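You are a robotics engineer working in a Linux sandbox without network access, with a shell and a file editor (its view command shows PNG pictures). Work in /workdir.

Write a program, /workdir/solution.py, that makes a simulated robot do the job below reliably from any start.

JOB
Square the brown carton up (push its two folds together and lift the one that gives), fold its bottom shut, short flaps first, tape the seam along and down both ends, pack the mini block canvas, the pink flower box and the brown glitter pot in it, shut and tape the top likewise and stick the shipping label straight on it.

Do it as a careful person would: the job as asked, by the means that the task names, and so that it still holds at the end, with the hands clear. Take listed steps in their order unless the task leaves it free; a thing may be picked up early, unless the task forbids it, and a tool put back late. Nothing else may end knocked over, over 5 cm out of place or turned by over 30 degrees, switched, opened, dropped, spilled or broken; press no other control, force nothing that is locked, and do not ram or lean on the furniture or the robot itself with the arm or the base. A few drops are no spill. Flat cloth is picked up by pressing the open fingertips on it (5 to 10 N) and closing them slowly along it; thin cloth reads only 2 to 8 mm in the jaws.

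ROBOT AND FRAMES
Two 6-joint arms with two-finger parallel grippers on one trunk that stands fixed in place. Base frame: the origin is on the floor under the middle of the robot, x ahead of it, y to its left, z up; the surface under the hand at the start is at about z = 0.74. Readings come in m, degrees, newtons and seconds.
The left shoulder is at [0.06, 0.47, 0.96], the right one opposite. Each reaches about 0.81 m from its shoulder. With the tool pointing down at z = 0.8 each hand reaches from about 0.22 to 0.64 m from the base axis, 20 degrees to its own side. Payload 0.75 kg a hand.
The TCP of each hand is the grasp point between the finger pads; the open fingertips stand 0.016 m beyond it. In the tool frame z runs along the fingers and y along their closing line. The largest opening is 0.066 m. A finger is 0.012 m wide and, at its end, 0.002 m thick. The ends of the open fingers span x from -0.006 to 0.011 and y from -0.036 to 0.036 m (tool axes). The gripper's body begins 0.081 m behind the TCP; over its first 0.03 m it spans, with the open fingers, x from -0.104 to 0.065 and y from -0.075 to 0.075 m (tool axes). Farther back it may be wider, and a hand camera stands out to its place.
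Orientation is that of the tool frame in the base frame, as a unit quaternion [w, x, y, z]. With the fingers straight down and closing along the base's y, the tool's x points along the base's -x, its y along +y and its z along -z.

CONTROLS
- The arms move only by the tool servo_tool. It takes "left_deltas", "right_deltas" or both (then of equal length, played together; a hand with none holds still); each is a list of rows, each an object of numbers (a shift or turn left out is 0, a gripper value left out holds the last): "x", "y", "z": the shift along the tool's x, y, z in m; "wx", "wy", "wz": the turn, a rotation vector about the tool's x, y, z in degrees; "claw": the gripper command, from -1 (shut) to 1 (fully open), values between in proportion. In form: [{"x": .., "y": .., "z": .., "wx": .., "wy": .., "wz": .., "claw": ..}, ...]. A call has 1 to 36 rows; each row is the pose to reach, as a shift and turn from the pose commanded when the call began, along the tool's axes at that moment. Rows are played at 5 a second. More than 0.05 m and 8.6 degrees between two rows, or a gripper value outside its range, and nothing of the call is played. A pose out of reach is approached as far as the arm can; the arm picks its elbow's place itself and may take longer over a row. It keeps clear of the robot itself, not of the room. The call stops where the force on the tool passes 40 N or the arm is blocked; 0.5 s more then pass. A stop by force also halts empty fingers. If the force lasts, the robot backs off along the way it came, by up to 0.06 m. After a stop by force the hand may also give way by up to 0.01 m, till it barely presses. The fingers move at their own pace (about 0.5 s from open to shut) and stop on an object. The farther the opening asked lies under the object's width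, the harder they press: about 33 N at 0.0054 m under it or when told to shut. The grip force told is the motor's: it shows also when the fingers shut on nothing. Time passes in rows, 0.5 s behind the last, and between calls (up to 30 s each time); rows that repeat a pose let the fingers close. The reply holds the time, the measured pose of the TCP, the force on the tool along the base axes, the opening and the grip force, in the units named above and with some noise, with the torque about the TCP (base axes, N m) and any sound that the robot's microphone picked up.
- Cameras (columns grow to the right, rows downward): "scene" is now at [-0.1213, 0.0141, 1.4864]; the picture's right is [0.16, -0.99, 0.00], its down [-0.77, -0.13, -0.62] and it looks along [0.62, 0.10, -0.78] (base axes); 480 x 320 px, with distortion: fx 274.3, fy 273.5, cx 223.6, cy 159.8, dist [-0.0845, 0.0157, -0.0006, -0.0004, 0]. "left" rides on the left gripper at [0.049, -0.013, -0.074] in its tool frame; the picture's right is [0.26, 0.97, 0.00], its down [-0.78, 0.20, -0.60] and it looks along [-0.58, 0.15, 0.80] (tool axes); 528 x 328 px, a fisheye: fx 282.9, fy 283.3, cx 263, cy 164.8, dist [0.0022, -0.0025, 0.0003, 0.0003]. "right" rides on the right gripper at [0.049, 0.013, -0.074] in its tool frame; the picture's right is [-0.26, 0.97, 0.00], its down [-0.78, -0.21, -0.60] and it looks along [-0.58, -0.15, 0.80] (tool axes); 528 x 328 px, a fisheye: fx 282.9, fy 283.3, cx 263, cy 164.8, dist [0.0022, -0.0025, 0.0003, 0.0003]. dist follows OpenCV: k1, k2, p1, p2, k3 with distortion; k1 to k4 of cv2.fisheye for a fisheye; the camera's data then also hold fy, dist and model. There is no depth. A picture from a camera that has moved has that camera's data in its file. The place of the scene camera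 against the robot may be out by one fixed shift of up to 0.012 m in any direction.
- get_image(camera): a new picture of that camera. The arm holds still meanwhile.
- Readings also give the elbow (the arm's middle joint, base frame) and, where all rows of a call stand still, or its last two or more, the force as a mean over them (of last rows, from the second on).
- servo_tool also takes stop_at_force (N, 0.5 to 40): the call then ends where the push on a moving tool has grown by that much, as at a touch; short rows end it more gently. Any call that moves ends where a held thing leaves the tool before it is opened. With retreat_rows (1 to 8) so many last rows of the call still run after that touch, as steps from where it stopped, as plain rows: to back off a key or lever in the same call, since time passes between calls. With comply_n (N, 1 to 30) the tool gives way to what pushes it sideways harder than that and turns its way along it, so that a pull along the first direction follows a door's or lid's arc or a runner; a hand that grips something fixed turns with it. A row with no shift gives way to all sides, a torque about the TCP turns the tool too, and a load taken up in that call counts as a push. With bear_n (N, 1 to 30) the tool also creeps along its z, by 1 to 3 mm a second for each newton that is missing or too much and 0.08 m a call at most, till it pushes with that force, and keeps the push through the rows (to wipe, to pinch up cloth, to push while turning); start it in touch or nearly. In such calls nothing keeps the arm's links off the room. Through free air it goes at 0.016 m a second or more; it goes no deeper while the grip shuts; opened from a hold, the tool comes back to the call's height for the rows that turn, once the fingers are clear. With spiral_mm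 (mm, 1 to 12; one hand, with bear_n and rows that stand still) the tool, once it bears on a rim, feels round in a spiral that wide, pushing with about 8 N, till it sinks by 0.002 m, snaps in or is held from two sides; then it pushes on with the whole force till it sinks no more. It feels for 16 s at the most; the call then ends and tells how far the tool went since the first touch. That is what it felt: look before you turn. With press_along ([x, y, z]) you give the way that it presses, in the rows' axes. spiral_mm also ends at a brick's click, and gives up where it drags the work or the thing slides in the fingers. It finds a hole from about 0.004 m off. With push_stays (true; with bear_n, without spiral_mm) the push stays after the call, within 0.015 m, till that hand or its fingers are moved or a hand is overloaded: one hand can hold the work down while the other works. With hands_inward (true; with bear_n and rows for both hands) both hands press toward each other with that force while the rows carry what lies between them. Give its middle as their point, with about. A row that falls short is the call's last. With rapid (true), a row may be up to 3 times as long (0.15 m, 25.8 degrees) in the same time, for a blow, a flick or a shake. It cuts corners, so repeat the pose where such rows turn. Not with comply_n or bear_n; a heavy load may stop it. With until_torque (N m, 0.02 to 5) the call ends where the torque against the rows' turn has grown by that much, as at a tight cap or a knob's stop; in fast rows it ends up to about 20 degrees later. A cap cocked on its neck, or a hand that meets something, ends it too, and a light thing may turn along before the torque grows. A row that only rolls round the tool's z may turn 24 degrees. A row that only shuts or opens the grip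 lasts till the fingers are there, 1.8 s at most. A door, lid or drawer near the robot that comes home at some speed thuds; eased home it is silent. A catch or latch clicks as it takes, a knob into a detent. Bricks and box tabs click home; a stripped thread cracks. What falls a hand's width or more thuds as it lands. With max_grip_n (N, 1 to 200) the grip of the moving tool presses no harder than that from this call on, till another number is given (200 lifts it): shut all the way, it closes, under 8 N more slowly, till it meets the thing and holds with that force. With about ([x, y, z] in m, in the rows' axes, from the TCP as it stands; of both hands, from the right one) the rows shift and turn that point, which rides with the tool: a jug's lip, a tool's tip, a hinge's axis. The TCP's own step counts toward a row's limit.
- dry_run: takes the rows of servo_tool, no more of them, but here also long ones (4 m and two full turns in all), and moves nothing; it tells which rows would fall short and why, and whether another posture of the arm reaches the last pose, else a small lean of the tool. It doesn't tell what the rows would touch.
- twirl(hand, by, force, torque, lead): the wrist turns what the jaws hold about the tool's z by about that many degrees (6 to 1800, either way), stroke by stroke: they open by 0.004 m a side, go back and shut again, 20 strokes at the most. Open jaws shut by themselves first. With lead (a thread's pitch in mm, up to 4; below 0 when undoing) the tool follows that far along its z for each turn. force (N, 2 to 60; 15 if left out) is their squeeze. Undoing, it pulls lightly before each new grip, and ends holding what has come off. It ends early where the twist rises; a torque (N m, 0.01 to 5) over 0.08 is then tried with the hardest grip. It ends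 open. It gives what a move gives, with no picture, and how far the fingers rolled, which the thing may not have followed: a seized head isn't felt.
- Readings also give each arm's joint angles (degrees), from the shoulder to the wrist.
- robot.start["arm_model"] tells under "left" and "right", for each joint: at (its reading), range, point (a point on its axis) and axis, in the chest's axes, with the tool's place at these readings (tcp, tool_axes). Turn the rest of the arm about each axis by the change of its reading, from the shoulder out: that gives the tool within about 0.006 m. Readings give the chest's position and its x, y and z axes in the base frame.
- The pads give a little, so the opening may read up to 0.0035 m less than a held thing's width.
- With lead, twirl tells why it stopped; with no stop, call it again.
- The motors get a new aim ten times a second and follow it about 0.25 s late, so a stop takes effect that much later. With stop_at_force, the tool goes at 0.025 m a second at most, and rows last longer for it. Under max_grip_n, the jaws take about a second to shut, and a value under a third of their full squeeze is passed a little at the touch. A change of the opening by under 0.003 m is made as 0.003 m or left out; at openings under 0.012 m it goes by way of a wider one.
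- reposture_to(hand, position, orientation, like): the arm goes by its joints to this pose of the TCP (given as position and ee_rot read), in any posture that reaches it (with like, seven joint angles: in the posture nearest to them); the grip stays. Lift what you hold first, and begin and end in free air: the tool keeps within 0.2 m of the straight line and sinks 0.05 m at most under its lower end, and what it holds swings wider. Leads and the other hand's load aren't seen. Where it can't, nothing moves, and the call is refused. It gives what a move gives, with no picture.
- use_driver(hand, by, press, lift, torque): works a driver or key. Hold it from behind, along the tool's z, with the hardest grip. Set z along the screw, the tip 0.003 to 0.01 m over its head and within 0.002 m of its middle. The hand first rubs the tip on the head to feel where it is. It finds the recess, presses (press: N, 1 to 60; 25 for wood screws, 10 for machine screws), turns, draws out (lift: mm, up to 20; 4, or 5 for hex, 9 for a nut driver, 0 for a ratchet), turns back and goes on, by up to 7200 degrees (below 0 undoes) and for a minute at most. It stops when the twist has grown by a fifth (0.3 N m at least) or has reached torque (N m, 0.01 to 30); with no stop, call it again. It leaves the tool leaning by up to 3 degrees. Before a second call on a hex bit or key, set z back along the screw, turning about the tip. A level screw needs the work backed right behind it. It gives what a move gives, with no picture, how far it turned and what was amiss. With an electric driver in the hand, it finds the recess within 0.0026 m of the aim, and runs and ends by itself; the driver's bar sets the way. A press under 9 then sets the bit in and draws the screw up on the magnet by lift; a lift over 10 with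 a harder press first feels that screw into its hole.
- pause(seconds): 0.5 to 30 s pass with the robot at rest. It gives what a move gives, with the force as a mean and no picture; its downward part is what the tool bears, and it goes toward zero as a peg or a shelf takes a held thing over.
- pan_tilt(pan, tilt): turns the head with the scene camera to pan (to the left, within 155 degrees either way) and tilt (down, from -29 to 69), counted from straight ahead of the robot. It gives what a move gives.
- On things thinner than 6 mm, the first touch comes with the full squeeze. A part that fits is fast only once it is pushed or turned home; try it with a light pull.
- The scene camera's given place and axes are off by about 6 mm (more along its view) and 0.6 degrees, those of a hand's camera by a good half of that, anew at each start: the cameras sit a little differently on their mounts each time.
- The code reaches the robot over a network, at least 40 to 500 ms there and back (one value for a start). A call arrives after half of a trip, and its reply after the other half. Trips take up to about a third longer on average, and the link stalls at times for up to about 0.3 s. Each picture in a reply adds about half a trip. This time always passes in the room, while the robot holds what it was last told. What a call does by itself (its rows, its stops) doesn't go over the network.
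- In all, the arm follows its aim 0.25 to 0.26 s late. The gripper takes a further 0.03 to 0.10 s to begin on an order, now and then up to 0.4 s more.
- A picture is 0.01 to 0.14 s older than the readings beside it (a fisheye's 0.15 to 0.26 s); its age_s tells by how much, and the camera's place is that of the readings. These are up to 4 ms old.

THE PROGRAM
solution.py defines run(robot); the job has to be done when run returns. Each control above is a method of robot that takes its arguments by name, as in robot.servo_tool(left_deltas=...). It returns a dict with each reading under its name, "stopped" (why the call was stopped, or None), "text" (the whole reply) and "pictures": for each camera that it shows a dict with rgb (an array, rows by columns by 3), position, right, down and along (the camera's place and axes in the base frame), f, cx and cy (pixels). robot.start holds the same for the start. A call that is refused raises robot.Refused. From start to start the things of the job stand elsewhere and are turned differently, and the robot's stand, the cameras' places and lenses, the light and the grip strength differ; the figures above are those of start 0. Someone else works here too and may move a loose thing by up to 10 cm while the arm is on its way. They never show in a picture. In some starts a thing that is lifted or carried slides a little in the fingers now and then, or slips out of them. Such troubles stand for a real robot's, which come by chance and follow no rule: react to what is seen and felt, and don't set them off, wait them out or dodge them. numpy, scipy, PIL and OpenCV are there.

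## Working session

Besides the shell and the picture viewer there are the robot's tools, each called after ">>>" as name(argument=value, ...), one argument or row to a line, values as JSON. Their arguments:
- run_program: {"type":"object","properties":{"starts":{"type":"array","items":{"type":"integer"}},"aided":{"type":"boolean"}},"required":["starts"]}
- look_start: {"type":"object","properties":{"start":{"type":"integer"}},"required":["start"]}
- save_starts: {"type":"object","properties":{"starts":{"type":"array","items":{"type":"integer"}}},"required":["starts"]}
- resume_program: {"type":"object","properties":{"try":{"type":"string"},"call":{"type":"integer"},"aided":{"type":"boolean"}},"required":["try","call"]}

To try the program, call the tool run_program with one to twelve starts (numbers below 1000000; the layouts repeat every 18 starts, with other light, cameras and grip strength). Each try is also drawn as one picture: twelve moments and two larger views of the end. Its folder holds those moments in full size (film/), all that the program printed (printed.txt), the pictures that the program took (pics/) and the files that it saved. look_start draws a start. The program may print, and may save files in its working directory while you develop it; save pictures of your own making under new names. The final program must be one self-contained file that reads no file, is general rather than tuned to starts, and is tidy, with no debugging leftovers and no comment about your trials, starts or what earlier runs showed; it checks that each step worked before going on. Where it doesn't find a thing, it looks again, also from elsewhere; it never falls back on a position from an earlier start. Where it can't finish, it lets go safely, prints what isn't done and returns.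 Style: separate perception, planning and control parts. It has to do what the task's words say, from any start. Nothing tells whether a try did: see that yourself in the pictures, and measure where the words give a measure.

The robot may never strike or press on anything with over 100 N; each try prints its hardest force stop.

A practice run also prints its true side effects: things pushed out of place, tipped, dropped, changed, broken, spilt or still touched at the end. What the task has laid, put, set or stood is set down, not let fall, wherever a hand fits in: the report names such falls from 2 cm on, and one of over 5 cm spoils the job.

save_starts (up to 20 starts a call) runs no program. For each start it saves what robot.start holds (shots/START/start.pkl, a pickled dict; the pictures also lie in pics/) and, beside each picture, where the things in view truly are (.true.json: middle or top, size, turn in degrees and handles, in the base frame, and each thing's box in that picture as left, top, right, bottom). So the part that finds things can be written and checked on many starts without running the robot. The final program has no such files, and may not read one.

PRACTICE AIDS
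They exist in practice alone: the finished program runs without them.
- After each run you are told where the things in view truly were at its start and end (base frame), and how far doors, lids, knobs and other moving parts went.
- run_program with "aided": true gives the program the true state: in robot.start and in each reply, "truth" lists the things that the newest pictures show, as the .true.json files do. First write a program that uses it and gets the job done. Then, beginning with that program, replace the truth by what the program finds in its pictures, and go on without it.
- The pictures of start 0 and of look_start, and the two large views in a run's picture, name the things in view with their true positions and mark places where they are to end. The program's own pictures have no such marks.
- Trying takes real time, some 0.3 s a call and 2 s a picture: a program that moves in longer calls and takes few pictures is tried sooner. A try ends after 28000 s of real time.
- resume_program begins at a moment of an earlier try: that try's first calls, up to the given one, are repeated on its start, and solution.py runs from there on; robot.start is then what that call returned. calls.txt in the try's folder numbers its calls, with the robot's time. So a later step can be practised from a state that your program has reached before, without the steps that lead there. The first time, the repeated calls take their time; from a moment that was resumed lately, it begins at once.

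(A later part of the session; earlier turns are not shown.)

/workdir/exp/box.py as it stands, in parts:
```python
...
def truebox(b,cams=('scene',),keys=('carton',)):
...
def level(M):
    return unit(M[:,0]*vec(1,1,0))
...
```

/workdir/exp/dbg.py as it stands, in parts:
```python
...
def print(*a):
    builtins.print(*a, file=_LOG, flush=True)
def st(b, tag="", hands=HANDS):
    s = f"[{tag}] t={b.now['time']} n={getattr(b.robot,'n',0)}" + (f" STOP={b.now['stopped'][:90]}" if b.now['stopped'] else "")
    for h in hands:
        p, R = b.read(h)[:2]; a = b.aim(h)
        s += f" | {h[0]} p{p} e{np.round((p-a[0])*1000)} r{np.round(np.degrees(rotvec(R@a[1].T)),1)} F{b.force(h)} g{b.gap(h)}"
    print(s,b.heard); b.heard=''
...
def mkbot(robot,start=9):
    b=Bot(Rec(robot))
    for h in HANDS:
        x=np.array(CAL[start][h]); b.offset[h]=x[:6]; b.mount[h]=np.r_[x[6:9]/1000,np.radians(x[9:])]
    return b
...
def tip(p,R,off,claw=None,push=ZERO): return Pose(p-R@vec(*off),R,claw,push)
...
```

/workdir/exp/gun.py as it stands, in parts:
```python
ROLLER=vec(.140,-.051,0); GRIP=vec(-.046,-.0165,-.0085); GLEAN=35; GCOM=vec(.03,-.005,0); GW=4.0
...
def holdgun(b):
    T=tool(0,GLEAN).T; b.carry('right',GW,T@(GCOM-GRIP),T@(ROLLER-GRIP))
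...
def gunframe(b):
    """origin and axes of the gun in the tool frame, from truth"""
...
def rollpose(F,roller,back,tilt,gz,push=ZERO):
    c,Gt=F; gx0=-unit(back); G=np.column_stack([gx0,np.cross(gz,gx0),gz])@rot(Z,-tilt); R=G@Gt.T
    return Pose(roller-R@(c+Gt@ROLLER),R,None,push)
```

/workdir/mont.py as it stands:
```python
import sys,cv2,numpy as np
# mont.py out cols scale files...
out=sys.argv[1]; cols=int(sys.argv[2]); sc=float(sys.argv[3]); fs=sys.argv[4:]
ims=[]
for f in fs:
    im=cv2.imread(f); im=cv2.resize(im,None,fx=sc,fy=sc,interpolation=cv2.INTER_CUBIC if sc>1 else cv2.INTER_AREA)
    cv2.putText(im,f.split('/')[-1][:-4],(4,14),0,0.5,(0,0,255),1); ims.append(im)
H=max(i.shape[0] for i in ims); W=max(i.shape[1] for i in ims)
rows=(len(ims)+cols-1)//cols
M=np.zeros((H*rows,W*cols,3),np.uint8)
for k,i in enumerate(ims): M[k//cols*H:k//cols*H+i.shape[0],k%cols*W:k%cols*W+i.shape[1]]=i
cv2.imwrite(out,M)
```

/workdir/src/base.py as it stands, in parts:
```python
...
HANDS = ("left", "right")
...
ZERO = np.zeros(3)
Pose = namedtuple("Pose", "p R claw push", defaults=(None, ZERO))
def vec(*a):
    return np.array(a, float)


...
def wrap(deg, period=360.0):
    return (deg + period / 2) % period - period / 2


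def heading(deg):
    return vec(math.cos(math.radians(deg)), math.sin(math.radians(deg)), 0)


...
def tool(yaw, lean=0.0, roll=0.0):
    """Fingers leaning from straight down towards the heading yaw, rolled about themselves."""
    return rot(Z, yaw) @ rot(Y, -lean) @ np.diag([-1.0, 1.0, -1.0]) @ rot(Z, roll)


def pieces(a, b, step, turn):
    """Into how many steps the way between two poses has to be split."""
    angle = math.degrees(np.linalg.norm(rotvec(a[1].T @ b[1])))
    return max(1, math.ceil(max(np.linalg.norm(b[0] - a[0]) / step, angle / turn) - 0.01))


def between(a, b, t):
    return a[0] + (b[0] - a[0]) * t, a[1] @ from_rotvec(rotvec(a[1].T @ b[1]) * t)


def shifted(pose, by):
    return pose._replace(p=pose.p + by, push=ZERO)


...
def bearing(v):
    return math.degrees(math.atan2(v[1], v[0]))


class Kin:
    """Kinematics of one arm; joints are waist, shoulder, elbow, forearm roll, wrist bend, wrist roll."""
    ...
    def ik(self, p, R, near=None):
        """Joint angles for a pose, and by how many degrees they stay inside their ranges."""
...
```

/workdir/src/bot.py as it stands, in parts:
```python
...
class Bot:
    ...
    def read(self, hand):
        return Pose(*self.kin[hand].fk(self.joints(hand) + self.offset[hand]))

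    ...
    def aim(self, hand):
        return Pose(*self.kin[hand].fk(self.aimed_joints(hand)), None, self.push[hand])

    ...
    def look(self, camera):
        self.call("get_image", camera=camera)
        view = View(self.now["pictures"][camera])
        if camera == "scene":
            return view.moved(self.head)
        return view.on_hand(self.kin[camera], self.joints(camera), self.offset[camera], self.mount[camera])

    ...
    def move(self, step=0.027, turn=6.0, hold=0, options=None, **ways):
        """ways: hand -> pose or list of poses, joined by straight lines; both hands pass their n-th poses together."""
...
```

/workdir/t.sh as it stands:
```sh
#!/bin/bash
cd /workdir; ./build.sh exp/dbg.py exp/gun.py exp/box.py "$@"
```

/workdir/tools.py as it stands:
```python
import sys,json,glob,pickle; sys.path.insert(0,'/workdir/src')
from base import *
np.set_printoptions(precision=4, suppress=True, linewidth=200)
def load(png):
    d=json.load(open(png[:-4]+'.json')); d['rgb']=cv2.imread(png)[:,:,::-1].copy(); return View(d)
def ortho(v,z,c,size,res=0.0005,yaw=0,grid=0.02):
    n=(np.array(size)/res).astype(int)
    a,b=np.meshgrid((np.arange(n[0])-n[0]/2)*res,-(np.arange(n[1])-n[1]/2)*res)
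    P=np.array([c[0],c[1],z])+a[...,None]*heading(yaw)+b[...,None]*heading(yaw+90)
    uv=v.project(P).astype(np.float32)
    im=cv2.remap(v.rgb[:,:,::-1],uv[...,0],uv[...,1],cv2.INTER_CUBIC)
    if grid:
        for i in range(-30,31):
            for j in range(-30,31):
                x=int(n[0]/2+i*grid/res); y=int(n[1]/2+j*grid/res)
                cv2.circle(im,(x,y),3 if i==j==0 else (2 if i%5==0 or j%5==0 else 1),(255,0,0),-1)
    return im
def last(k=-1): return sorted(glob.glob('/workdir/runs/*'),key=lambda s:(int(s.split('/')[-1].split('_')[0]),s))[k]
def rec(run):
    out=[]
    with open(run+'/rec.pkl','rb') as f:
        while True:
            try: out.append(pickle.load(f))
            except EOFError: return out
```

```bash
cd /workdir; R=$(ls -d runs/* | tail -1); cut -c1-200 $R/log.txt | grep -v "gun lean" | tail -46; python3 mont.py v/a.png 3 1.15 $(ls $R/pics/*.png | grep -v right | tail -6)
```

```text
    box [ 0.412 -0.146  0.876] a [-0.322  0.947  0.   ] u [-0.002 -0.001 -1.   ] res 0.0006  bBf=90 bw=90 fBf=90 ftf=-0 lBf=90 ltf=-0 lw=90 rBf=90 rw=90 []
[front] t=280.5 n=3 | r p[ 0.476 -0.311  1.075] e[-1. -0. -1.] r[ 0.6 -0.4  0.2] F[10.3  4.6 -4.2] g0.0217 
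      roller [-149.   -3.  -45.] 88.4 cmd [-0.15  -0.045 88.   ]
[touch] t=283.2 n=5 | r p[ 0.466 -0.282  1.076] e[-2.  6.  1.] r[ 1.6 -0.6  1.3] F[ -5.1 -10.   -4.6] g0.0223 heard: rip
      roller [-117.   -1.  -43.] 89.3 cmd [-0.126 -0.045 88.     6.   ]
[up] t=291.5 n=8 | r p[ 0.435 -0.189  1.135] e[0. 1. 2.] r[ 0.3 -0.7  0.3] F[-0.2 -3.4  9. ] g0.0217 heard: rip, rip, rip
      roller [-47.   2.  12.] 80.0 cmd [-0.05   0.012 80.     2.    -7.   ]
    box [ 0.418 -0.144  0.876] a [-0.323  0.946  0.001] u [-0.007 -0.001 -1.   ] res 0.0006  bBf=90 bw=90 fBf=90 ftf=-4 lBf=90 ltf=-0 lw=90 rBf=90 rw=90 []
    box [ 0.418 -0.144  0.876] a [-0.325  0.946  0.   ] u [-0.006 -0.002 -1.   ] res 0.0007  bBf=90 bw=90 fBf=90 ftf=-4 lBf=90 ltf=-0 lw=90 rBf=90 rw=90 []
[held] t=298.4 n=14 | l p[ 0.454 -0.056  0.951] e[ 1. -0.  3.] r[-0.4 -0.1 -0.8] F[ 9.7 -7.9 19.3] g0.0 | r p[ 0.435 -0.188  1.135] e[0. 2. 2.] r[ 0.5 -0.8  0.3] F[ 1.5 -1.1  9.2] g0.0217 
    box [ 0.418 -0.144  0.876] a [-0.326  0.945 -0.001] u [-0.007 -0.003 -1.   ] res 0.0007  bBf=90 bw=90 fBf=90 ftf=-4 lBf=90 ltf=-0 lw=90 rBf=90 rw=90 []
[lift] t=301.8 n=16 | r p[ 0.433 -0.181  1.182] e[-0.  1. -2.] r[ 0.7 -0.2  0.4] F[ 0.2 -1.7 -9.5] g0.0217 
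      roller [-37.  -1.  58.] 80.6 cmd [-0.04  0.06 80.    0.    2.  ]
[span] t=303.8 n=17 | r p[ 0.424 -0.162  1.206] e[-3.  2.  5.] r[ 1.9 -0.7  0.3] F[ -4.6  -7.2 -10.1] g0.0217 
      roller [-13.  -2.  82.] 81.6 cmd [-0.021  0.078 80.     0.684  1.879]
      rel 16.1
[span] t=305.8 n=18 | r p[ 0.415 -0.141  1.204] e[-5.  2.  3.] r[ 1.9 -0.4  0.6] F[-4.5 -9.  -8.6] g0.0217 
      roller [10.  1. 80.] 81.7 cmd [ 0.001  0.078 80.     1.147  1.638]
      rel 30.5
[span] t=307.5 n=19 | r p[ 0.408 -0.124  1.2  ] e[-6.  4.  3.] r[ 2.4 -0.3  0.8] F[-4.3 -8.9 -9.4] g0.0217 heard: snap
      roller [30.  1. 77.] 82.2 cmd [ 0.017  0.074 80.     1.414  1.414]
      rel 41.5
    box [ 0.419 -0.144  0.876] a [-0.324  0.946 -0.001] u [-0.007 -0.003 -1.   ] res 0.0007  bBf=90 bw=90 fBf=90 ftf=-4 lBf=90 ltf=-0 lw=90 rBf=90 rw=90 []
    box [ 0.419 -0.143  0.876] a [-0.323  0.946  0.   ] u [-0.008 -0.003 -1.   ] res 0.0006  bBf=90 btf=12 bw=90 fBf=90 lBf=90 ltf=-0 lw=90 rBf=90 rw=90 []
```

View /workdir/v/a.png

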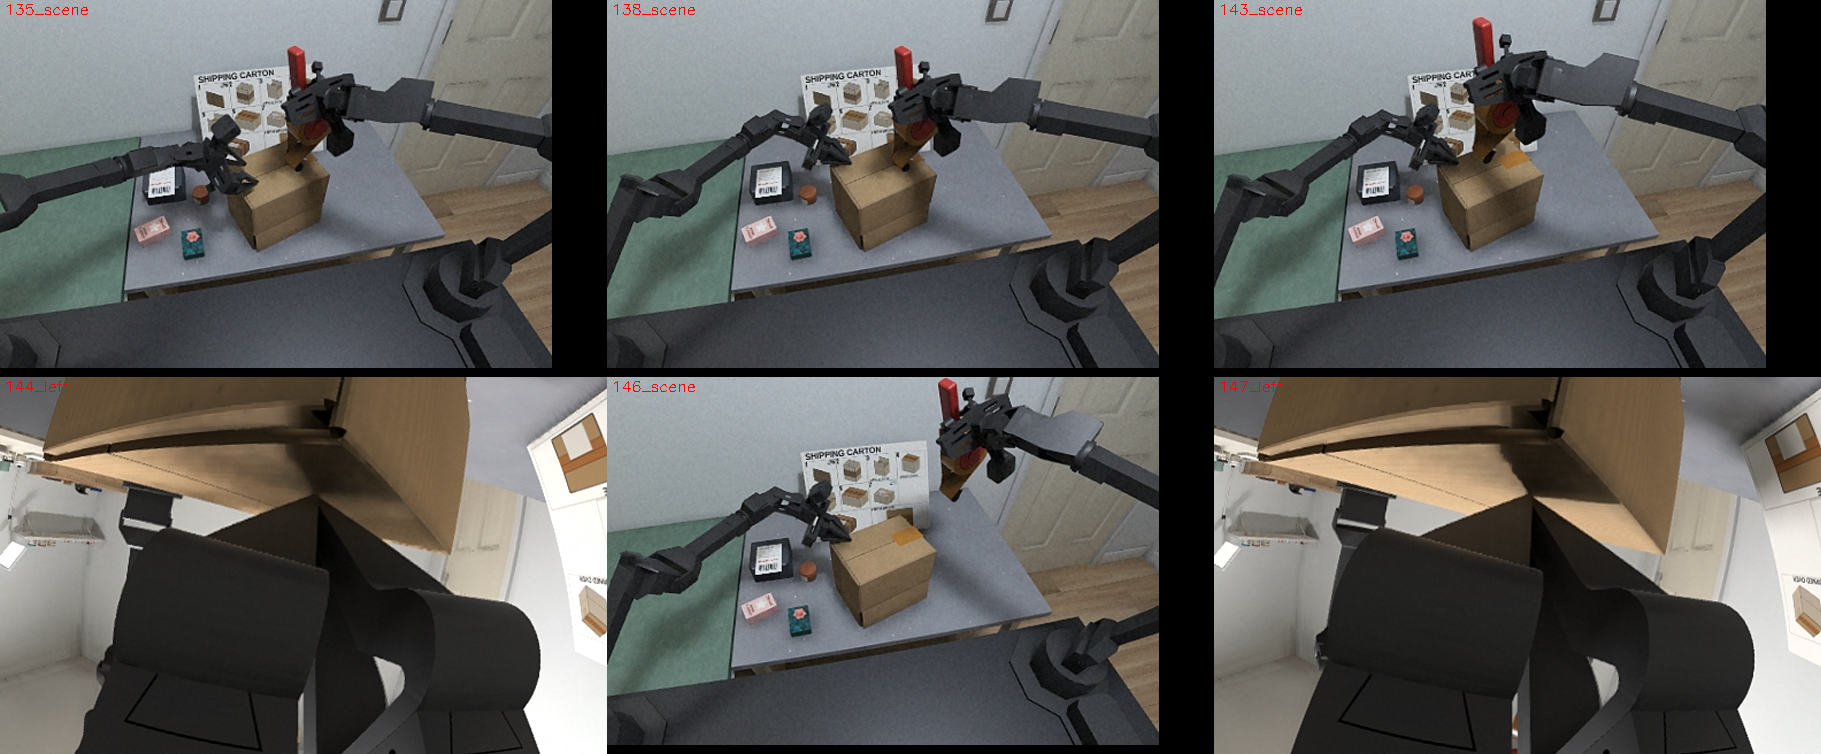

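```bash
cd /workdir
cat > exp/e25.py <<'EOF'
def run(robot):
    b=mkbot(robot); robot=b.robot; holdgun(b); TOP=.9345
    def box(cams=('scene',)):
        nonlocal a,o,gz,f
        c,M=truebox(b,cams); a=level(M); o=c-M[:,2]*.059; gz=np.cross(Z,a); f=-gz
    a=o=gz=f=None; box(); F=gunframe(b)
    P=lambda s,z,t,Fa=0,Fz=0: rollpose(F,o+a*s+Z*z,a,t,gz,a*Fa+Z*Fz)
    def where():
        cc,Gt=F; Q=b.read('right'); r=Q.p+Q.R@(cc+Gt@ROLLER)-o; G=Q.R@Gt
        return vec(r@a,r@gz,r[2]),math.degrees(math.atan2(-G[2,0],-G[:,0]@a))
    def go(tag,*w,step=.006,look=True):
        nonlocal F
        b.move(right=[P(*x) for x in w],step=step,turn=4,hold=2); h=b.heard; st(b,tag,['right'])
        if look: F=gunframe(b)
        r,t=where(); print('      roller',np.round(r*1000),round(t,1),'cmd',np.round(w[-1],3)); return h
    go('front',(-.15,-.05,88),step=.015)
    go('touch',(-.1255,-.05,88),(-.1255,-.05,88,6))
    T=75
    go('up',(-.1255,-.02,88,6,2),(-.1255,-.005,88,5,3),(-.1255,.022,80,0,3),(-.108,.022,T,1),(-.106,.012,T,1,-7),(-.05,.012,T,2,-7)); box()
    L=lambda s,n,z,F=0,hd=80: tip(o+a*s+f*n+Z*z,tool(hd+180,58),(.0065,0,.014),-1,-Z*F)
    b.move(left=shifted(b.aim('left'),Z*.03),step=.01); box()
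    b.move(left=[L(.065,.062,.03,0,72)])
    go('along',(.02,.012,T,2,-7)); box()
    go('along',(.085,.012,60,2,-6)); box()
    b.move(left=[L(.065,.062,0,0,72),L(.065,.062,0,5,72)],step=.008,hold=2); st(b,'held'); box()
    go('along',(.108,.012,55,2,-5)); box()
    go('edge',(.112,.015,50,1),(.135,.008,45,1),(.135,-.008,42)); box()
    b.move(left=[L(.065,.062,0,9,72)],step=.008,hold=2); box()
    go('wall',(.1255,-.008,42,-4)); box()
    for z in (-.018,-.028,-.038,-.048,-.058):
        h=go('down',(.1255,z,42,-4,-2),look=False); box()
        if 'snap' in h: break
    else:
        for t in (48,54,60,66):
            if 'snap' in go('tilt',(.1255,z,t,-3),look=False): break
    go('out',(.16,-.03,62),(.2,.04,83),step=.012); box(); b.look('left')
    b.move(right=[P(.05,.1,83),P(-.2,.1,65)]); box()
    b.move(left=shifted(b.aim('left'),Z*.04),step=.01)
    b.move(left=tip(o+a*.22+Z*.04,tool(bearing(a)+180,70),(0,0,0),1)); box(); b.look('left')
EOF
./t.sh exp/e25.py; python3 sim.py runs/043_start9 2>&1| tail -4
```

```text
              ~~~~~~~~~~^^^^^^^^^^^^^^^^^^
  File "/workdir/solution.py", line 324, in solve
    raise Unreachable(f"the {hand} hand does not reach {np.round(pose[0], 3)} (joints {np.round(q)})")
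<run_path>.Unreachable: the right hand does not reach [0.354 0.057 1.113] (joints [ 78.  55.  11. 116. -95.  20.])
```

```bash
cd /workdir; cat > reach.py <<'EOF'
from tools import *
exec(open('exp/gun.py').read())
def tip(p,R,off,claw=None,push=ZERO): return Pose(p-R@vec(*off),R,claw,push)
K={h:Kin(h) for h in HANDS}
def path(h,poses):
    kin=K[h]; first=kin.ik(*poses[0][:2])[0]; out=[]
    for q in (first, vec(*first[:3], wrap(first[3] + 180), -first[4], wrap(first[5] + 180))):
        track,worst,ext=[q],1e3,0
        for a,b in zip(poses[:1]+poses,poses):
            n=pieces(a,b,.04,10)
            for t in np.arange(1,n+1)/n:
                p,R=between(a,b,t); q,m=kin.ik(p,R,track[-1]); worst=min(worst,m,45-np.abs(q-track[-1]).max()); track.append(q)
                ext=max(ext,np.linalg.norm(p-R[:,2]*.2-kin.shoulder))
        out.append((worst,ext,np.array(track)))
    return max(out,key=lambda o:o[0])
if __name__=='__main__':
  for TOP in (.9345,.8585):
    for hd in (100,110,120,130):
        print('top',TOP,'hd',hd)
        for cx in (.38,.42):
            row=''
            for cy in (-.14,-.18,-.22,-.26):
                a=heading(hd); gz=np.cross(Z,a); f=-gz; o=vec(cx,cy,TOP); Gt=tool(0,27).T; F=(-Gt@GRIP,Gt)
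                P=lambda s,z,t: rollpose(F,o+a*s+Z*z,a,t,gz)
                r=path('right',[P(-.15,-.05,82),P(-.1255,.022,80),P(.09,.012,55),P(.135,.012,35),P(.1255,-.055,30)])
                l1=path('left',[tip(o+a*.07,tool(hd+180,55),(.0065,0,.016))])
                l2=path('left',[tip(o+a*.065+f*.062,tool(hd-38+180,58),(.0065,0,.014))])
                row+=f' | {cy:.2f} R {r[0]:4.0f} {r[1]:.3f} L {l1[1]:.3f} {l2[1]:.3f}'
            print('  ',cx,row)
EOF
python3 reach.py
```

```text
top 0.9345 hd 100
   0.38  | -0.14 R -221 0.667 L 0.475 0.598 | -0.18 R  -86 0.629 L 0.506 0.624 | -0.22 R   17 0.591 L 0.539 0.651 | -0.26 R   14 0.554 L 0.573 0.680
   0.42  | -0.14 R -246 0.674 L 0.499 0.629 | -0.18 R -111 0.636 L 0.529 0.653 | -0.22 R    9 0.599 L 0.561 0.680 | -0.26 R   17 0.562 L 0.594 0.707
top 0.9345 hd 110
   0.38  | -0.14 R  -55 0.620 L 0.461 0.553 | -0.18 R   20 0.581 L 0.494 0.580 | -0.22 R  -64 0.544 L 0.529 0.608 | -0.26 R  -64 0.506 L 0.564 0.638
   0.42  | -0.14 R  -69 0.624 L 0.483 0.584 | -0.18 R   19 0.586 L 0.515 0.609 | -0.22 R  -61 0.548 L 0.548 0.636 | -0.26 R  -61 0.511 L 0.582 0.664
top 0.9345 hd 120
   0.38  | -0.14 R  -59 0.568 L 0.458 0.513 | -0.18 R  -60 0.530 L 0.493 0.540 | -0.22 R  -61 0.493 L 0.529 0.570 | -0.26 R  -64 0.456 L 0.566 0.600
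   0.42  | -0.14 R  -56 0.570 L 0.477 0.542 | -0.18 R  -57 0.532 L 0.511 0.568 | -0.22 R  -58 0.495 L 0.545 0.596 | -0.26 R  -63 0.458 L 0.581 0.625
top 0.9345 hd 130
   0.38  | -0.14 R  -57 0.514 L 0.466 0.478 | -0.18 R  -60 0.477 L 0.503 0.507 | -0.22 R  -65 0.440 L 0.540 0.538 | -0.26 R  -69 0.403 L 0.577 0.570
   0.42  | -0.14 R  -55 0.513 L 0.481 0.505 | -0.18 R  -60 0.476 L 0.517 0.533 | -0.22 R  -65 0.439 L 0.553 0.563 | -0.26 R  -69 0.409 L 0.590 0.593
top 0.8585 hd 100
   0.38  | -0.14 R -165 0.651 L 0.464 0.591 | -0.18 R  -30 0.612 L 0.496 0.617 | -0.22 R   12 0.573 L 0.530 0.645 | -0.26 R  -20 0.535 L 0.564 0.674
   0.42  | -0.14 R -190 0.658 L 0.489 0.622 | -0.18 R  -55 0.620 L 0.520 0.647 | -0.22 R    9 0.581 L 0.552 0.673 | -0.26 R  -20 0.543 L 0.585 0.701
top 0.8585 hd 110
   0.38  | -0.14 R   -0 0.603 L 0.450 0.546 | -0.18 R   -3 0.564 L 0.484 0.573 | -0.22 R  -38 0.524 L 0.519 0.601 | -0.26 R  -81 0.485 L 0.555 0.631
   0.42  | -0.14 R  -13 0.607 L 0.472 0.576 | -0.18 R  -10 0.568 L 0.505 0.602 | -0.22 R  -27 0.529 L 0.539 0.629 | -0.26 R  -79 0.490 L 0.573 0.658
top 0.8585 hd 120
   0.38  | -0.14 R  -20 0.550 L 0.447 0.504 | -0.18 R  -16 0.511 L 0.483 0.532 | -0.22 R  -79 0.471 L 0.520 0.562 | -0.26 R  -42 0.432 L 0.557 0.593
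   0.42  | -0.14 R  -20 0.552 L 0.466 0.534 | -0.18 R  -77 0.512 L 0.501 0.561 | -0.22 R  -78 0.473 L 0.536 0.589 | -0.26 R  -78 0.434 L 0.572 0.619
top 0.8585 hd 130
   0.38  | -0.14 R  -77 0.494 L 0.455 0.469 | -0.18 R  -34 0.454 L 0.493 0.499 | -0.22 R  -35 0.416 L 0.530 0.530 | -0.26 R  -82 0.377 L 0.568 0.562
   0.42  | -0.14 R  -74 0.493 L 0.471 0.497 | -0.18 R  -76 0.454 L 0.507 0.525 | -0.22 R  -10 0.415 L 0.544 0.555 | -0.26 R   10 0.376 L 0.581 0.586
```

```bash
cd /workdir; ls exp; cat exp/e17.py; cut -c1-220 runs/043_start9/log.txt | head -24; cut -c1-220 runs/039_start9/log.txt | head -60
```

```text
box.py
dbg.py
e1.py
e10.py
e11.py
e12.py
e13.py
e14.py
e15.py
e16.py
e17.py
e18.py
e19.py
e2.py
e20.py
e21.py
e22.py
e23.py
e24.py
e25.py
e3.py
e4.py
e5.py
e6.py
e7.py
e8.py
e9.py
gun.py
def run(robot):
    b=mkbot(robot); robot=b.robot
    c,M=truebox(b); a=unit(M[:,0]*vec(1,1,0)); f=np.cross(a,Z); hd=math.degrees(math.atan2(a[1],a[0]))
    TOP=.9345; o=vec(c[0],c[1],TOP)
    b.move(right=(b.aim('right')[0]-f*.05+Z*.08,b.aim('right')[1]),left=(b.aim('left')[0]+f*.02+a*.05+Z*.08,b.aim('left')[1]))
    G=rot(Z,10); h=vec(.464,-.511,.769)+G@GRIP; R=tool(10,GLEAN,GROLL)
    L=lambda s,z,lean=55: tip(o+a*s+Z*z,tool(hd+180,lean),(.0065,0,.016))
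    b.approach(claw={'left':1,'right':.6},left=[L(.07,.11),L(.07,0)],right=[(h+Z*.2,R),(h,R)])
    takegun(b)
    b.move(left=L(.07,.06)); truebox(b)
    b.move(left=L(.07,.02),step=.008,hold=2); st(b,'l2',['left']); truebox(b)
    b.move(left=L(.07,-.02),step=.008,hold=2); st(b,'l0',['left']); c,M=truebox(b)
    a=unit(M[:,0]*vec(1,1,0)); o=vec(c[0],c[1],TOP); gz=np.cross(Z,a)
    P=lambda s,z,t: gunpose(o+a*s+Z*z,a,t,gz)
    way=[P(-.19,.03,80),P(-.15,-.05,110),P(-.1235,-.05,110),P(-.12,0,105),P(-.10,.012,70),P(0,.012,60),P(.13,0,40)]
    b.approach(right=way); st(b,'appr',['right']); see(b,'scene',keys=['gun','tape'])
    b.move(right=way[1],hold=1); st(b,'front',['right']); see(b,'scene',keys=['gun','tape'])
    box [ 0.412 -0.146  0.876] a [-0.324  0.946  0.   ] u [-0.002 -0.    -1.   ] res 0.0007  bBf=53 bw=90 fBf=53 ftf=-0 lBf=88 ltf=-0 lw=90 rBf=88 rtf=0 rw=90 []
[pressed] t=250.8 n=4 | l p[ 0.384 -0.068  0.951] e[-3.  2.  2.] r[-0.1  0.2 -0.8] F[ 1.7 -0.4 23.7] g0.0657 
    box [ 0.412 -0.146  0.876] a [-0.322  0.947  0.   ] u [-0.002 -0.001 -1.   ] res 0.0007  bBf=90 bw=90 fBf=90 ftf=-0 lBf=90 ltf=-0 lw=90 rBf=90 rtf=0 rw=90 []
[lift] t=262.4 n=11 | r p[ 0.423 -0.537  0.86 ] e[ 1. -2. -0.] r[-0.3  0.4 -0.1] F[ 2.2  0.  -9.2] g0.0217 
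   in hand [-1.  1.  0.]
    box [ 0.412 -0.146  0.876] a [-0.322  0.947  0.   ] u [-0.002 -0.001 -1.   ] res 0.0006  bBf=90 bw=90 fBf=90 ftf=-0 lBf=90 ltf=-0 lw=90 rBf=90 rw=90 []
   in hand [ 3. -0. -7.]
[front] t=278.2 n=19 | r p[ 0.476 -0.294  1.082] e[4. 2. 4.] r[ 0.3 -0.3  0.1] F[ 0.5  1.  -0.1] g0.0217 
    box [ 0.412 -0.146  0.876] a [-0.322  0.947  0.   ] u [-0.002 -0.001 -1.   ] res 0.0006  bBf=90 bw=90 fBf=90 ftf=-0 lBf=90 ltf=-0 lw=90 rBf=90 rw=90 []
      roller [-149.    1.  -39.] cmd (-0.15, -0.045, 83) tilt 83
[touch] t=280.8 n=21 | r p[ 0.466 -0.27   1.08 ] e[1. 2. 2.] r[ 0.2 -0.4  0.7] F[-5.7 -7.1 -5.9] g0.0217 
    box [ 0.412 -0.146  0.876] a [-0.323  0.946  0.   ] u [-0.002 -0.    -1.   ] res 0.0007  bBf=90 bw=90 fBf=90 ftf=-0 lBf=90 ltf=-0 lw=90 rBf=90 rw=90 []
      roller [-124.    2.  -41.] cmd (-0.1255, -0.045, 83, 3) tilt 83
[up] t=283.7 n=23 | r p[ 0.467 -0.268  1.125] e[3. 4. 6.] r[ 1.4 -1.1  0.6] F[ 3.7 -1.9 -8. ] g0.0217 
    box [ 0.412 -0.146  0.876] a [-0.323  0.946  0.   ] u [-0.002 -0.    -1.   ] res 0.0007  bBf=90 bw=90 fBf=90 ftf=-0 lBf=90 ltf=-0 lw=90 rBf=90 rw=90 []
      roller [-120.   -3.    4.] cmd (-0.1255, -0.005, 83, 3, 2) tilt 84
[up] t=286.2 n=25 | r p[ 0.464 -0.266  1.152] e[-0.  7.  7.] r[ 2.4 -0.9 -0.1] F[ 2.5  1.2 -9.1] g0.0217 
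    box [ 0.412 -0.146  0.876] a [-0.325  0.946  0.   ] u [-0.001 -0.    -1.   ] res 0.0006  bBf=90 bw=90 fBf=90 ftf=-0 lBf=90 ltf=-0 lw=90 rBf=90 rw=90 []
      roller [-113.   -2.   32.] cmd (-0.1255, 0.022, 83, 1, 3) tilt 84
[edge] t=289.1 n=28 | r p[ 0.452 -0.233  1.147] e[-2. 11.  1.] r[3.3 0.4 0.2] F[-6.3 -6.4 -9.2] g0.0217 
    box [ 0.412 -0.146  0.876] a [-0.325  0.946  0.   ] u [-0.001 -0.    -1.   ] res 0.0006  bBf=90 bw=90 fBf=90 ftf=-0 lBf=90 ltf=-0 lw=90 rBf=90 rw=90 []
      roller [-74.   2.  26.] cmd (-0.095, 0.022, 83, 3) tilt 83
[down] t=291.1 n=31 | r p[ 0.452 -0.23   1.133] e[-1. 10. -2.] r[ 2.4  0.6 -0.1] F[2.2 1.5 5.7] g0.0217 
    box [ 0.414 -0.145  0.876] a [-0.324  0.946 -0.   ] u [-0.002 -0.001 -1.   ] res 0.0006  bBf=90 bw=90 fBf=90 ftf=-1 lBf=90 ltf=-0 lw=90 rBf=90 rw=90 []
[down] t=6.8 n=3 | l p[0.412 0.037 0.758] e[-0. -1.  2.] r[ 0.2  0.3 -0.1] F[-9.3  9.5  9.4] g0.0048 | r p[ 0.409 -0.383  0.758] e[-3. -1.  2.] r[-0.2  0.4  0.1] F[-10.7  -3.   13.5] g0.0147 
[sq] t=9.5 n=4 | l p[0.417 0.032 0.758] e[5. 9. 1.] r[0.4 0.4 0.4] F[-16.6  23.4  17.1] g0.0032 | r p[ 0.415 -0.374  0.758] e[  3. -24.   0.] r[-0.8  0.1 -2.5] F[ -5.  -15.3  10.7] g0.0137 
[lift] t=12.2 n=5 | l p[0.417 0.032 0.758] e[5. 9. 1.] r[0.4 0.5 0.4] F[-14.1  22.4  16.3] g0.0029 | r p[ 0.416 -0.37   0.79 ] e[  4. -25.  -2.] r[-1.1 -0.2 -2.8] F[  1.8 -13.   -5.8] g0.0135 
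    wall 13.5 ([0.439, -0.09, 0.742], -90.0, 0)
[open] t=18.0 n=7 | l p[ 0.419 -0.051  0.757] e[17. 16. -5.] r[0.7 0.1 1.7] F[-8.6 18.1  8. ] g0.004 | r p[ 0.408 -0.296  0.912] e[ 6. -9.  9.] r[ 0.7 -1.  -1.8] F[ -9.1 -11.4  18.5] g0.0154 
    wall 94.0 ([0.435, -0.179, 0.744], -93.0, 1)
[over] t=25.4 n=11 | r p[ 0.41  -0.19   0.871] e[ 8.  1. 18.] r[ 1.3 -1.5 -0.5] F[-12.5 -12.7  25.2] g0.0147 
    wall 135.0 ([0.432, -0.181, 0.742], -91.0, 0)
[back] t=29.7 n=13 | r p[ 0.4   -0.311  0.939] e[-2. -0. -2.] r[-0.   0.3 -0.3] F[ 1.5  1.6 -6.3] g0.0151 
    wall 82.6 ([0.426, -0.181, 0.742], -90.0, 0)
    box [ 0.426 -0.193  0.822] a [0.003 0.999 0.036] u [ 1.    -0.003 -0.006] res 0.0093  bBf=0 btf=-0 bw=97 lBf=0 ltf=-0 lw=83 rBf=-0 rw=83 []
[appr] t=38.8 n=18 | l p[ 0.423 -0.017  0.917] e[ 0.  1. -1.] r[0.  0.2 0.1] F[-6.1  5.2  4. ] g0.0655 | r p[ 0.416 -0.373  0.918] e[-3.  2. -0.] r[-0.   0.2 -0.4] F[2.8 0.5 2.4] g0.066 
[hug] t=42.8 n=20 | l p[ 0.429 -0.067  0.857] e[ 6.  6. -2.] r[0.1 0.2 1. ] F[-7.3 17.9  5.5] g0.0655 | r p[ 0.419 -0.326  0.859] e[-0. -4.  0.] r[ 0.1  0.3 -0.8] F[  4.4 -10.1  -3.9] g0.066 
    box [ 0.431 -0.197  0.824] a [0.035 0.999 0.001] u [ 0.999 -0.035 -0.001] res 0.0007  bBf=0 btf=-0 bw=90 fBf=1 ftf=0 lBf=0 ltf=-0 lw=90 rBf=-0 []
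[turned] t=50.9 n=23 | l p[ 0.384 -0.037  0.909] e[4. 3. 0.] r[ 0.1 -0.4  0.3] F[-0.5  8.1  4. ] g0.0655 | r p[ 0.466 -0.285  0.909] e[  1. -10.  -3.] r[-0.  -0.4 -0.8] F[ -6.2 -10.8   2.9] g0.066 
    box [ 0.394 -0.173  0.9  ] a [-0.315  0.949  0.002] u [ 0.003  0.003 -1.   ] res 0.0025  bBf=0 btf=-0 bw=88 fBf=1 ftf=0 lBf=0 ltf=-0 lw=92 rBf=-0 rw=92 []
[set] t=53.2 n=25 | l p[ 0.384 -0.037  0.885] e[4. 4. 6.] r[-0.8  0.   0.6] F[-10.2  22.3  10.5] g0.0655 | r p[ 0.466 -0.284  0.885] e[ 1. -9.  3.] r[ 0.3  0.4 -0.8] F[ -4.6 -13.2  10.2] g0.066 
[free] t=56.2 n=27 | l p[0.358 0.02  0.909] e[-0.  0.  0.] r[-0.2 -0.3  0.1] F[ 4.6 -6.7 -7.6] g0.0655 | r p[ 0.485 -0.337  0.911] e[-2. -2. -1.] r[ 0.1 -0.1 -0.1] F[ 1.3 -0.2 -4.9] g0.066 
    box [ 0.393 -0.171  0.876] a [-0.316  0.949  0.002] u [ 0.001  0.002 -1.   ] res 0.0013  bBf=0 btf=1 bw=89 fBf=1 lBf=0 ltf=-0 lw=91 rBf=-0 rw=91 []
[appr] t=59.5 n=29 | l p[ 0.345 -0.023  0.997] e[ 1.  1. -2.] r[-0.  -0.1 -0.1] F[ 0.3 -0.6 -6.2] g0.0655 | r p[ 0.441 -0.317  0.998] e[-0.  1. -1.] r[-0.1  0.1  0.3] F[12.5  0.5 -0.3] g0.066 
[135] t=66.7 n=30 | l p[ 0.361 -0.091  0.912] e[-4. -0. -6.] r[ 0.7  0.6 -0. ] F[-3.3  2.8  5. ] g0.0655 | r p[ 0.415 -0.247  0.918] e[-4.  4.  0.] r[0.1 0.2 0. ] F[-1.5  5.4  4.1] g0.066 
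    box [ 0.39  -0.166  0.876] a [-0.318  0.948  0.001] u [-0.     0.001 -1.   ] res 0.0006  bBf=0 btf=0 bw=90 fBf=1 ftf=1 lBf=140 ltf=-0 lw=90 rBf=140 []
    box [ 0.39  -0.166  0.876] a [-0.318  0.948  0.001] u [-0.     0.001 -1.   ] res 0.0006  bBf=0 btf=0 bw=90 fBf=1 ftf=1 lBf=141 ltf=-0 lw=90 rBf=140 []
[rel] t=73.7 n=35 | l p[ 0.371 -0.105  0.979] e[ 1. -2.  1.] r[-0.3 -0.   0.1] F[  9.  -17.3  -1.2] g0.0655 | r p[ 0.413 -0.237  0.977] e[-2.  1. -2.] r[-0.   0.4  0.1] F[ 0.7  0.9 -6.2] g0.066 
    box [ 0.39  -0.166  0.876] a [-0.318  0.948  0.001] u [-0.     0.001 -1.   ] res 0.0006  bBf=0 btf=0 bw=90 fBf=1 ftf=1 lBf=82 ltf=-0 lw=90 rBf=82 []
    box [ 0.39  -0.165  0.876] a [-0.319  0.948  0.001] u [-0.001  0.001 -1.   ] res 0.0006  bBf=0 btf=0 bw=90 fBf=1 ftf=1 lBf=141 ltf=-0 lw=90 rBf=140 []
[rel] t=91.1 n=40 | l p[ 0.37  -0.105  0.979] e[ 0. -2.  0.] r[-0.1 -0.1  0.1] F[  9.  -16.1  -2. ] g0.0655 | r p[ 0.413 -0.238  0.978] e[-2. -0. -1.] r[0.  0.1 0.1] F[ 1.6  0.1 -5.9] g0.066 
    box [ 0.39  -0.165  0.876] a [-0.319  0.948  0.001] u [-0.001  0.001 -1.   ] res 0.0007  bBf=0 btf=0 bw=90 fBf=1 ftf=1 lBf=85 ltf=-0 lw=90 rBf=85 []
    box [ 0.39  -0.165  0.876] a [-0.319  0.948  0.   ] u [-0.001  0.    -1.   ] res 0.0008  bBf=0 btf=0 bw=91 fBf=1 ftf=1 lBf=141 ltf=-0 lw=89 rBf=140 []
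[rel] t=128.5 n=45 | l p[ 0.372 -0.104  0.979] e[ 2. -0.  0.] r[-0.2  0.1 -0. ] F[  9.4 -16.1  -1.9] g0.0655 | r p[ 0.413 -0.238  0.977] e[-2.  0. -2.] r[-0.2  0.3 -0.1] F[ 1.4  1.5 -5. ] g0.066 
    box [ 0.39  -0.165  0.876] a [-0.322  0.947  0.   ] u [-0.  0. -1.] res 0.0009  bBf=0 btf=0 bw=91 fBf=1 ftf=1 lBf=86 ltf=-0 lw=89 rBf=85 []
    box [ 0.39  -0.165  0.876] a [-0.322  0.947  0.   ] u [-0.  0. -1.] res 0.0009  bBf=0 btf=0 bw=91 fBf=1 ftf=1 lBf=86 ltf=-0 lw=89 rBf=85 []
[appr] t=135.3 n=49 | l p[ 0.462 -0.003  1.029] e[ 2. -0. -3.] r[0.3 0.4 0. ] F[-10.6   8.9  -0.4] g0.0 | r p[ 0.25  -0.179  1.062] e[-2.  1. -0.] r[-0.2 -0.3  0.3] F[2.9 8.3 1.5] g0.066 
[ready] t=136.8 n=50 | l p[ 0.478 -0.091  0.996] e[-1.  0. -7.] r[ 0.2  0.4 -0.1] F[-12.8  12.8  -1.5] g0.0 | r p[ 0.263 -0.174  1.001] e[-4.  1. -1.] r[-0.1  0.3  0.3] F[-1.1  0.7  4.4] g0.066 
[30] t=139.7 n=51 | l p[ 0.432 -0.105  0.992] e[ 4.  4. -3.] r[ 0.3  0.  -0.5] F[ 19.4 -12.6   0.9] g0.0 | r p[ 0.313 -0.154  0.99 ] e[-6.  4. -6.] r[-0.5  0.5  1.2] F[-9.7 -7.8  2. ] g0.066 
    box [ 0.388 -0.165  0.877] a [-0.367  0.93  -0.002] u [ 0.001 -0.002 -1.   ] res 0.0006  bBf=32 btf=1 bw=90 fBf=32 ftf=1 lBf=86 ltf=-0 lw=90 rBf=85 []
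[60] t=142.4 n=53 | l p[ 0.39  -0.124  0.971] e[-16.  -8.  -2.] r[ 0.4  0.4 -1.8] F[0.7 1.5 4.1] g0.0 | r p[ 0.338 -0.145  0.973] e[-7.  3. -5.] r[-0.4  0.4  0.6] F[-7.5 -5.6  3.1] g0.066 
    box [ 0.393 -0.163  0.876] a [-0.346  0.938  0.   ] u [-0. -0. -1.] res 0.0011  bBf=75 btf=6 bw=89 fBf=61 ftf=-2 lBf=89 ltf=-0 lw=91 []
[90] t=145.2 n=55 | l p[ 0.405 -0.118  0.967] e[ 8.  1. 25.] r[-1.8 -2.5 -0.8] F[ 5.6  3.9 25.7] g0.0 | r p[ 0.356 -0.14   0.968] e[ 1.  5. 19.] r[ 0.9 -2.1  1.2] F[-3.8 -2.7 27.8] g0.066 
    box [ 0.41  -0.157  0.874] a [-0.35   0.937 -0.   ] u [-0.012 -0.005 -1.   ] res 0.0011  bBf=74 btf=18 bw=89 fBf=64 ftf=-12 lBf=89 ltf=-0 lw=91 []
[93] t=146.8 n=57 | l p[ 0.406 -0.118  0.967] e[ 9.  2. 28.] r[-2.3 -3.5 -0.8] F[ 8.7  0.3 29.9] g0.0 | r p[ 0.357 -0.139  0.967] e[ 2.  6. 21.] r[ 0.8 -2.6  2.2] F[-1.8  0.2 31.1] g0.066 
    box [ 0.411 -0.156  0.874] a [-0.352  0.936  0.   ] u [-0.011 -0.004 -1.   ] res 0.0011  bBf=74 btf=18 bw=89 fBf=65 ftf=-13 lBf=89 ltf=-0 lw=91 []
[rel] t=151.2 n=59 | l p[ 0.428 -0.11   0.997] e[-0. -1.  2.] r[-0.2  0.1  0.1] F[-10.1  10.    1.7] g0.0 | r p[ 0.317 -0.157  0.994] e[-2.  1. -3.] r[-0.1  0.3  0.1] F[ 3.6  6.8 -1. ] g0.066 
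    box [ 0.414 -0.154  0.882] a [-0.346  0.938 -0.   ] u [-0.099 -0.036 -0.994] res 0.0007  bBf=57 btf=10 bw=90 fBf=36 ftf=-1 lBf=88 ltf=-0 lw=90 rBf=87 []
    box [ 0.411 -0.146  0.876] a [-0.326  0.945  0.   ] u [-0.  0. -1.] res 0.0007  bBf=42 btf=6 bw=90 fBf=35 ftf=-1 lBf=86 ltf=-0 lw=90 rBf=87 []
[pressed] t=159.2 n=65 | l p[ 0.38  -0.073  0.951] e[-5. -2.  2.] r[ 0.   0.2 -1.2] F[ 2.7 -0.2 27.8] g0.0657 
    box [ 0.411 -0.146  0.876] a [-0.321  0.947  0.001] u [-0.002 -0.    -1.   ] res 0.0007  bBf=90 btf=6 bw=90 fBf=90 ftf=-0 lBf=90 ltf=-0 lw=90 rBf=90 []
    box [ 0.411 -0.146  0.876] a [-0.321  0.947  0.001] u [-0.002  0.001 -1.   ] res 0.0006  bBf=53 btf=6 bw=90 fBf=53 ftf=-1 lBf=88 ltf=-0 lw=90 rBf=88 []
    box [ 0.411 -0.146  0.876] a [-0.321  0.947  0.002] u [-0.003  0.001 -1.   ] res 0.0007  bBf=53 btf=6 bw=90 fBf=53 ftf=-0 lBf=88 ltf=-0 lw=90 rBf=88 []
    box [ 0.412 -0.146  0.876] a [-0.325  0.946  0.002] u [-0.002  0.001 -1.   ] res 0.0007  bBf=53 btf=7 bw=90 fBf=53 ftf=-0 lBf=88 ltf=-0 lw=90 rBf=88 []
```

```bash
cd /workdir; cat exp/e16.py; cut -c1-200 runs/034_start9/log.txt | head -50
```

```text
def run(robot):
    b=mkbot(robot); robot=b.robot
    c,M=truebox(b); a=unit(M[:,0]*vec(1,1,0)); f=np.cross(a,Z); hd=math.degrees(math.atan2(a[1],a[0]))
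    H=.8755+.052; o=vec(c[0],c[1],H)
    b.move(**{h:(b.aim(h)[0]+a*SIDE[h]*(.15 if h=='left' else .02)+Z*.06,b.aim(h)[1]) for h in HANDS})
    for s,wait in ((-1,0),(1,10)):
        R=tool(hd-90,8)
        P=lambda g,z: (*tip(o+a*s*(.11175+.005-g/2)+f*.01+Z*z,R,(.002,0,.015)),claw(g) if g>.006 else -1)
        b.approach(claw=1,right=[P(.066,.10),P(.066,-.028),P(.006,-.028)]); st(b,'appr',['right'])
        b.move(right=P(.066,.03)); b.move(right=P(.066,-.03),step=.01,hold=2); st(b,'down',['right']); truebox(b)
        b.move(right=[P(g,-.03) for g in np.linspace(.06,.03,5)],hold=2); st(b,'half',['right']); truebox(b)
        b.move(right=[P(g,-.03) for g in np.linspace(.024,.006,4)],hold=3); st(b,'shut',['right']); truebox(b); print(b.now['right_finger_force'])
        if wait: b.call('pause',seconds=wait)
        b.move(right=[P(g,-.025) for g in np.linspace(.015,.066,6)]+[P(.066,.03)],step=.015); st(b,'open',['right']); truebox(b)
        b.move(right=P(.066,.10))
    box [ 0.408 -0.168  0.876] a [-0.301  0.954  0.001] u [ 0.     0.001 -1.   ] res 0.001  bBf=-0 btf=0 bw=89 fBf=1 lBf=82 ltf=0 lw=91 rBf=76 rtf=-0 rw=91 []
[appr] t=117.2 n=3 | r p[ 0.442 -0.246  1.039] e[-1. -1. -4.] r[-0.4  0.4 -0. ] F[ 1.6  0.6 -4.3] g0.0658
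[down] t=120.8 n=5 | r p[ 0.442 -0.246  0.911] e[-1. -0. -2.] r[-0.   0.3  0.3] F[0.5 0.8 4.8] g0.0658
    box [ 0.407 -0.168  0.876] a [-0.302  0.953 -0.001] u [ 0.    -0.001 -1.   ] res 0.0006  bBf=-0 btf=0 bw=89 fBf=1 ftf=0 lBf=82 lw=91 rBf=120 rtf=-0 rw=91 []
[half] t=123.7 n=7 | r p[ 0.446 -0.263  0.911] e[-2. -0. -1.] r[-0.2  0.3 -0.1] F[ 7.4  5.  -1.7] g0.029
    box [ 0.404 -0.172  0.876] a [-0.315  0.949 -0.001] u [ 0.001 -0.    -1.   ] res 0.0014  bBf=-0 btf=1 bw=92 fBf=1 ftf=0 lBf=82 lw=88 rBf=143 rtf=-0 rw=88 []
[shut] t=126.1 n=9 | r p[ 0.45  -0.275  0.911] e[-1. -1. -2.] r[-0.2  0.5  0.1] F[10.3  4.9  0.1] g0.0072
    box [ 0.402 -0.175  0.876] a [-0.333  0.943 -0.001] u [ 0.002 -0.001 -1.   ] res 0.0021  bBf=-0 btf=1 bw=92 fBf=1 ftf=0 lBf=82 lw=88 rBf=172 rtf=-0 rw=88 []
20.3
[open] t=129.1 n=11 | r p[ 0.44  -0.248  0.969] e[-2. -2. -4.] r[-0.5  0.5  0. ] F[ 2.   1.  -5.7] g0.066
    box [ 0.401 -0.176  0.876] a [-0.326  0.945 -0.001] u [ 0.002 -0.    -1.   ] res 0.0018  bBf=-0 btf=1 bw=92 fBf=1 ftf=0 lBf=82 lw=88 rBf=95 rtf=-0 rw=88 []
[appr] t=132.3 n=14 | r p[ 0.39  -0.084  1.038] e[-2.  2. -4.] r[-0.2  0.7  0.5] F[ -9.6 -11.2  -6.4] g0.066
[down] t=135.9 n=16 | r p[ 0.389 -0.088  0.91 ] e[-3. -2. -3.] r[-0.4  0.3  0.2] F[1.7 1.7 5.4] g0.066
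    box [ 0.401 -0.176  0.876] a [-0.326  0.945  0.001] u [-0.002  0.    -1.   ] res 0.0018  bBf=-0 btf=1 bw=92 fBf=1 ftf=0 lBf=123 ltf=0 lw=88 rBf=94 rw=88 []
[half] t=138.3 n=18 | r p[ 0.387 -0.073  0.909] e[ 0. -5. -4.] r[-0.8  0.3 -0.1] F[ -6.1 -10.7   0. ] g0.0304
    box [ 0.4   -0.171  0.876] a [-0.313  0.95   0.001] u [-0.002  0.001 -1.   ] res 0.0019  bBf=-0 btf=1 bw=92 fBf=1 ftf=0 lBf=143 ltf=0 lw=88 rBf=94 rw=88 []
[shut] t=140.7 n=20 | r p[ 0.383 -0.062  0.909] e[ 0. -6. -4.] r[-0.5  0.3 -0.2] F[ -7.1 -11.2   0.5] g0.0072
    box [ 0.4   -0.171  0.876] a [-0.312  0.95   0.001] u [-0.002  0.001 -1.   ] res 0.0017  bBf=-0 btf=1 bw=92 fBf=1 ftf=0 lBf=172 ltf=0 lw=88 rBf=94 rw=88 []
26.4
[open] t=154.3 n=23 | r p[ 0.391 -0.088  0.97 ] e[-1. -2. -3.] r[-0.3  0.4  0. ] F[ 0.8  2.4 -4.9] g0.066
    box [ 0.399 -0.17   0.876] a [-0.32   0.947  0.001] u [-0.002  0.001 -1.   ] res 0.0019  bBf=-0 btf=0 bw=92 fBf=1 ftf=0 lBf=105 ltf=-0 lw=88 rBf=94 rw=88 []
```

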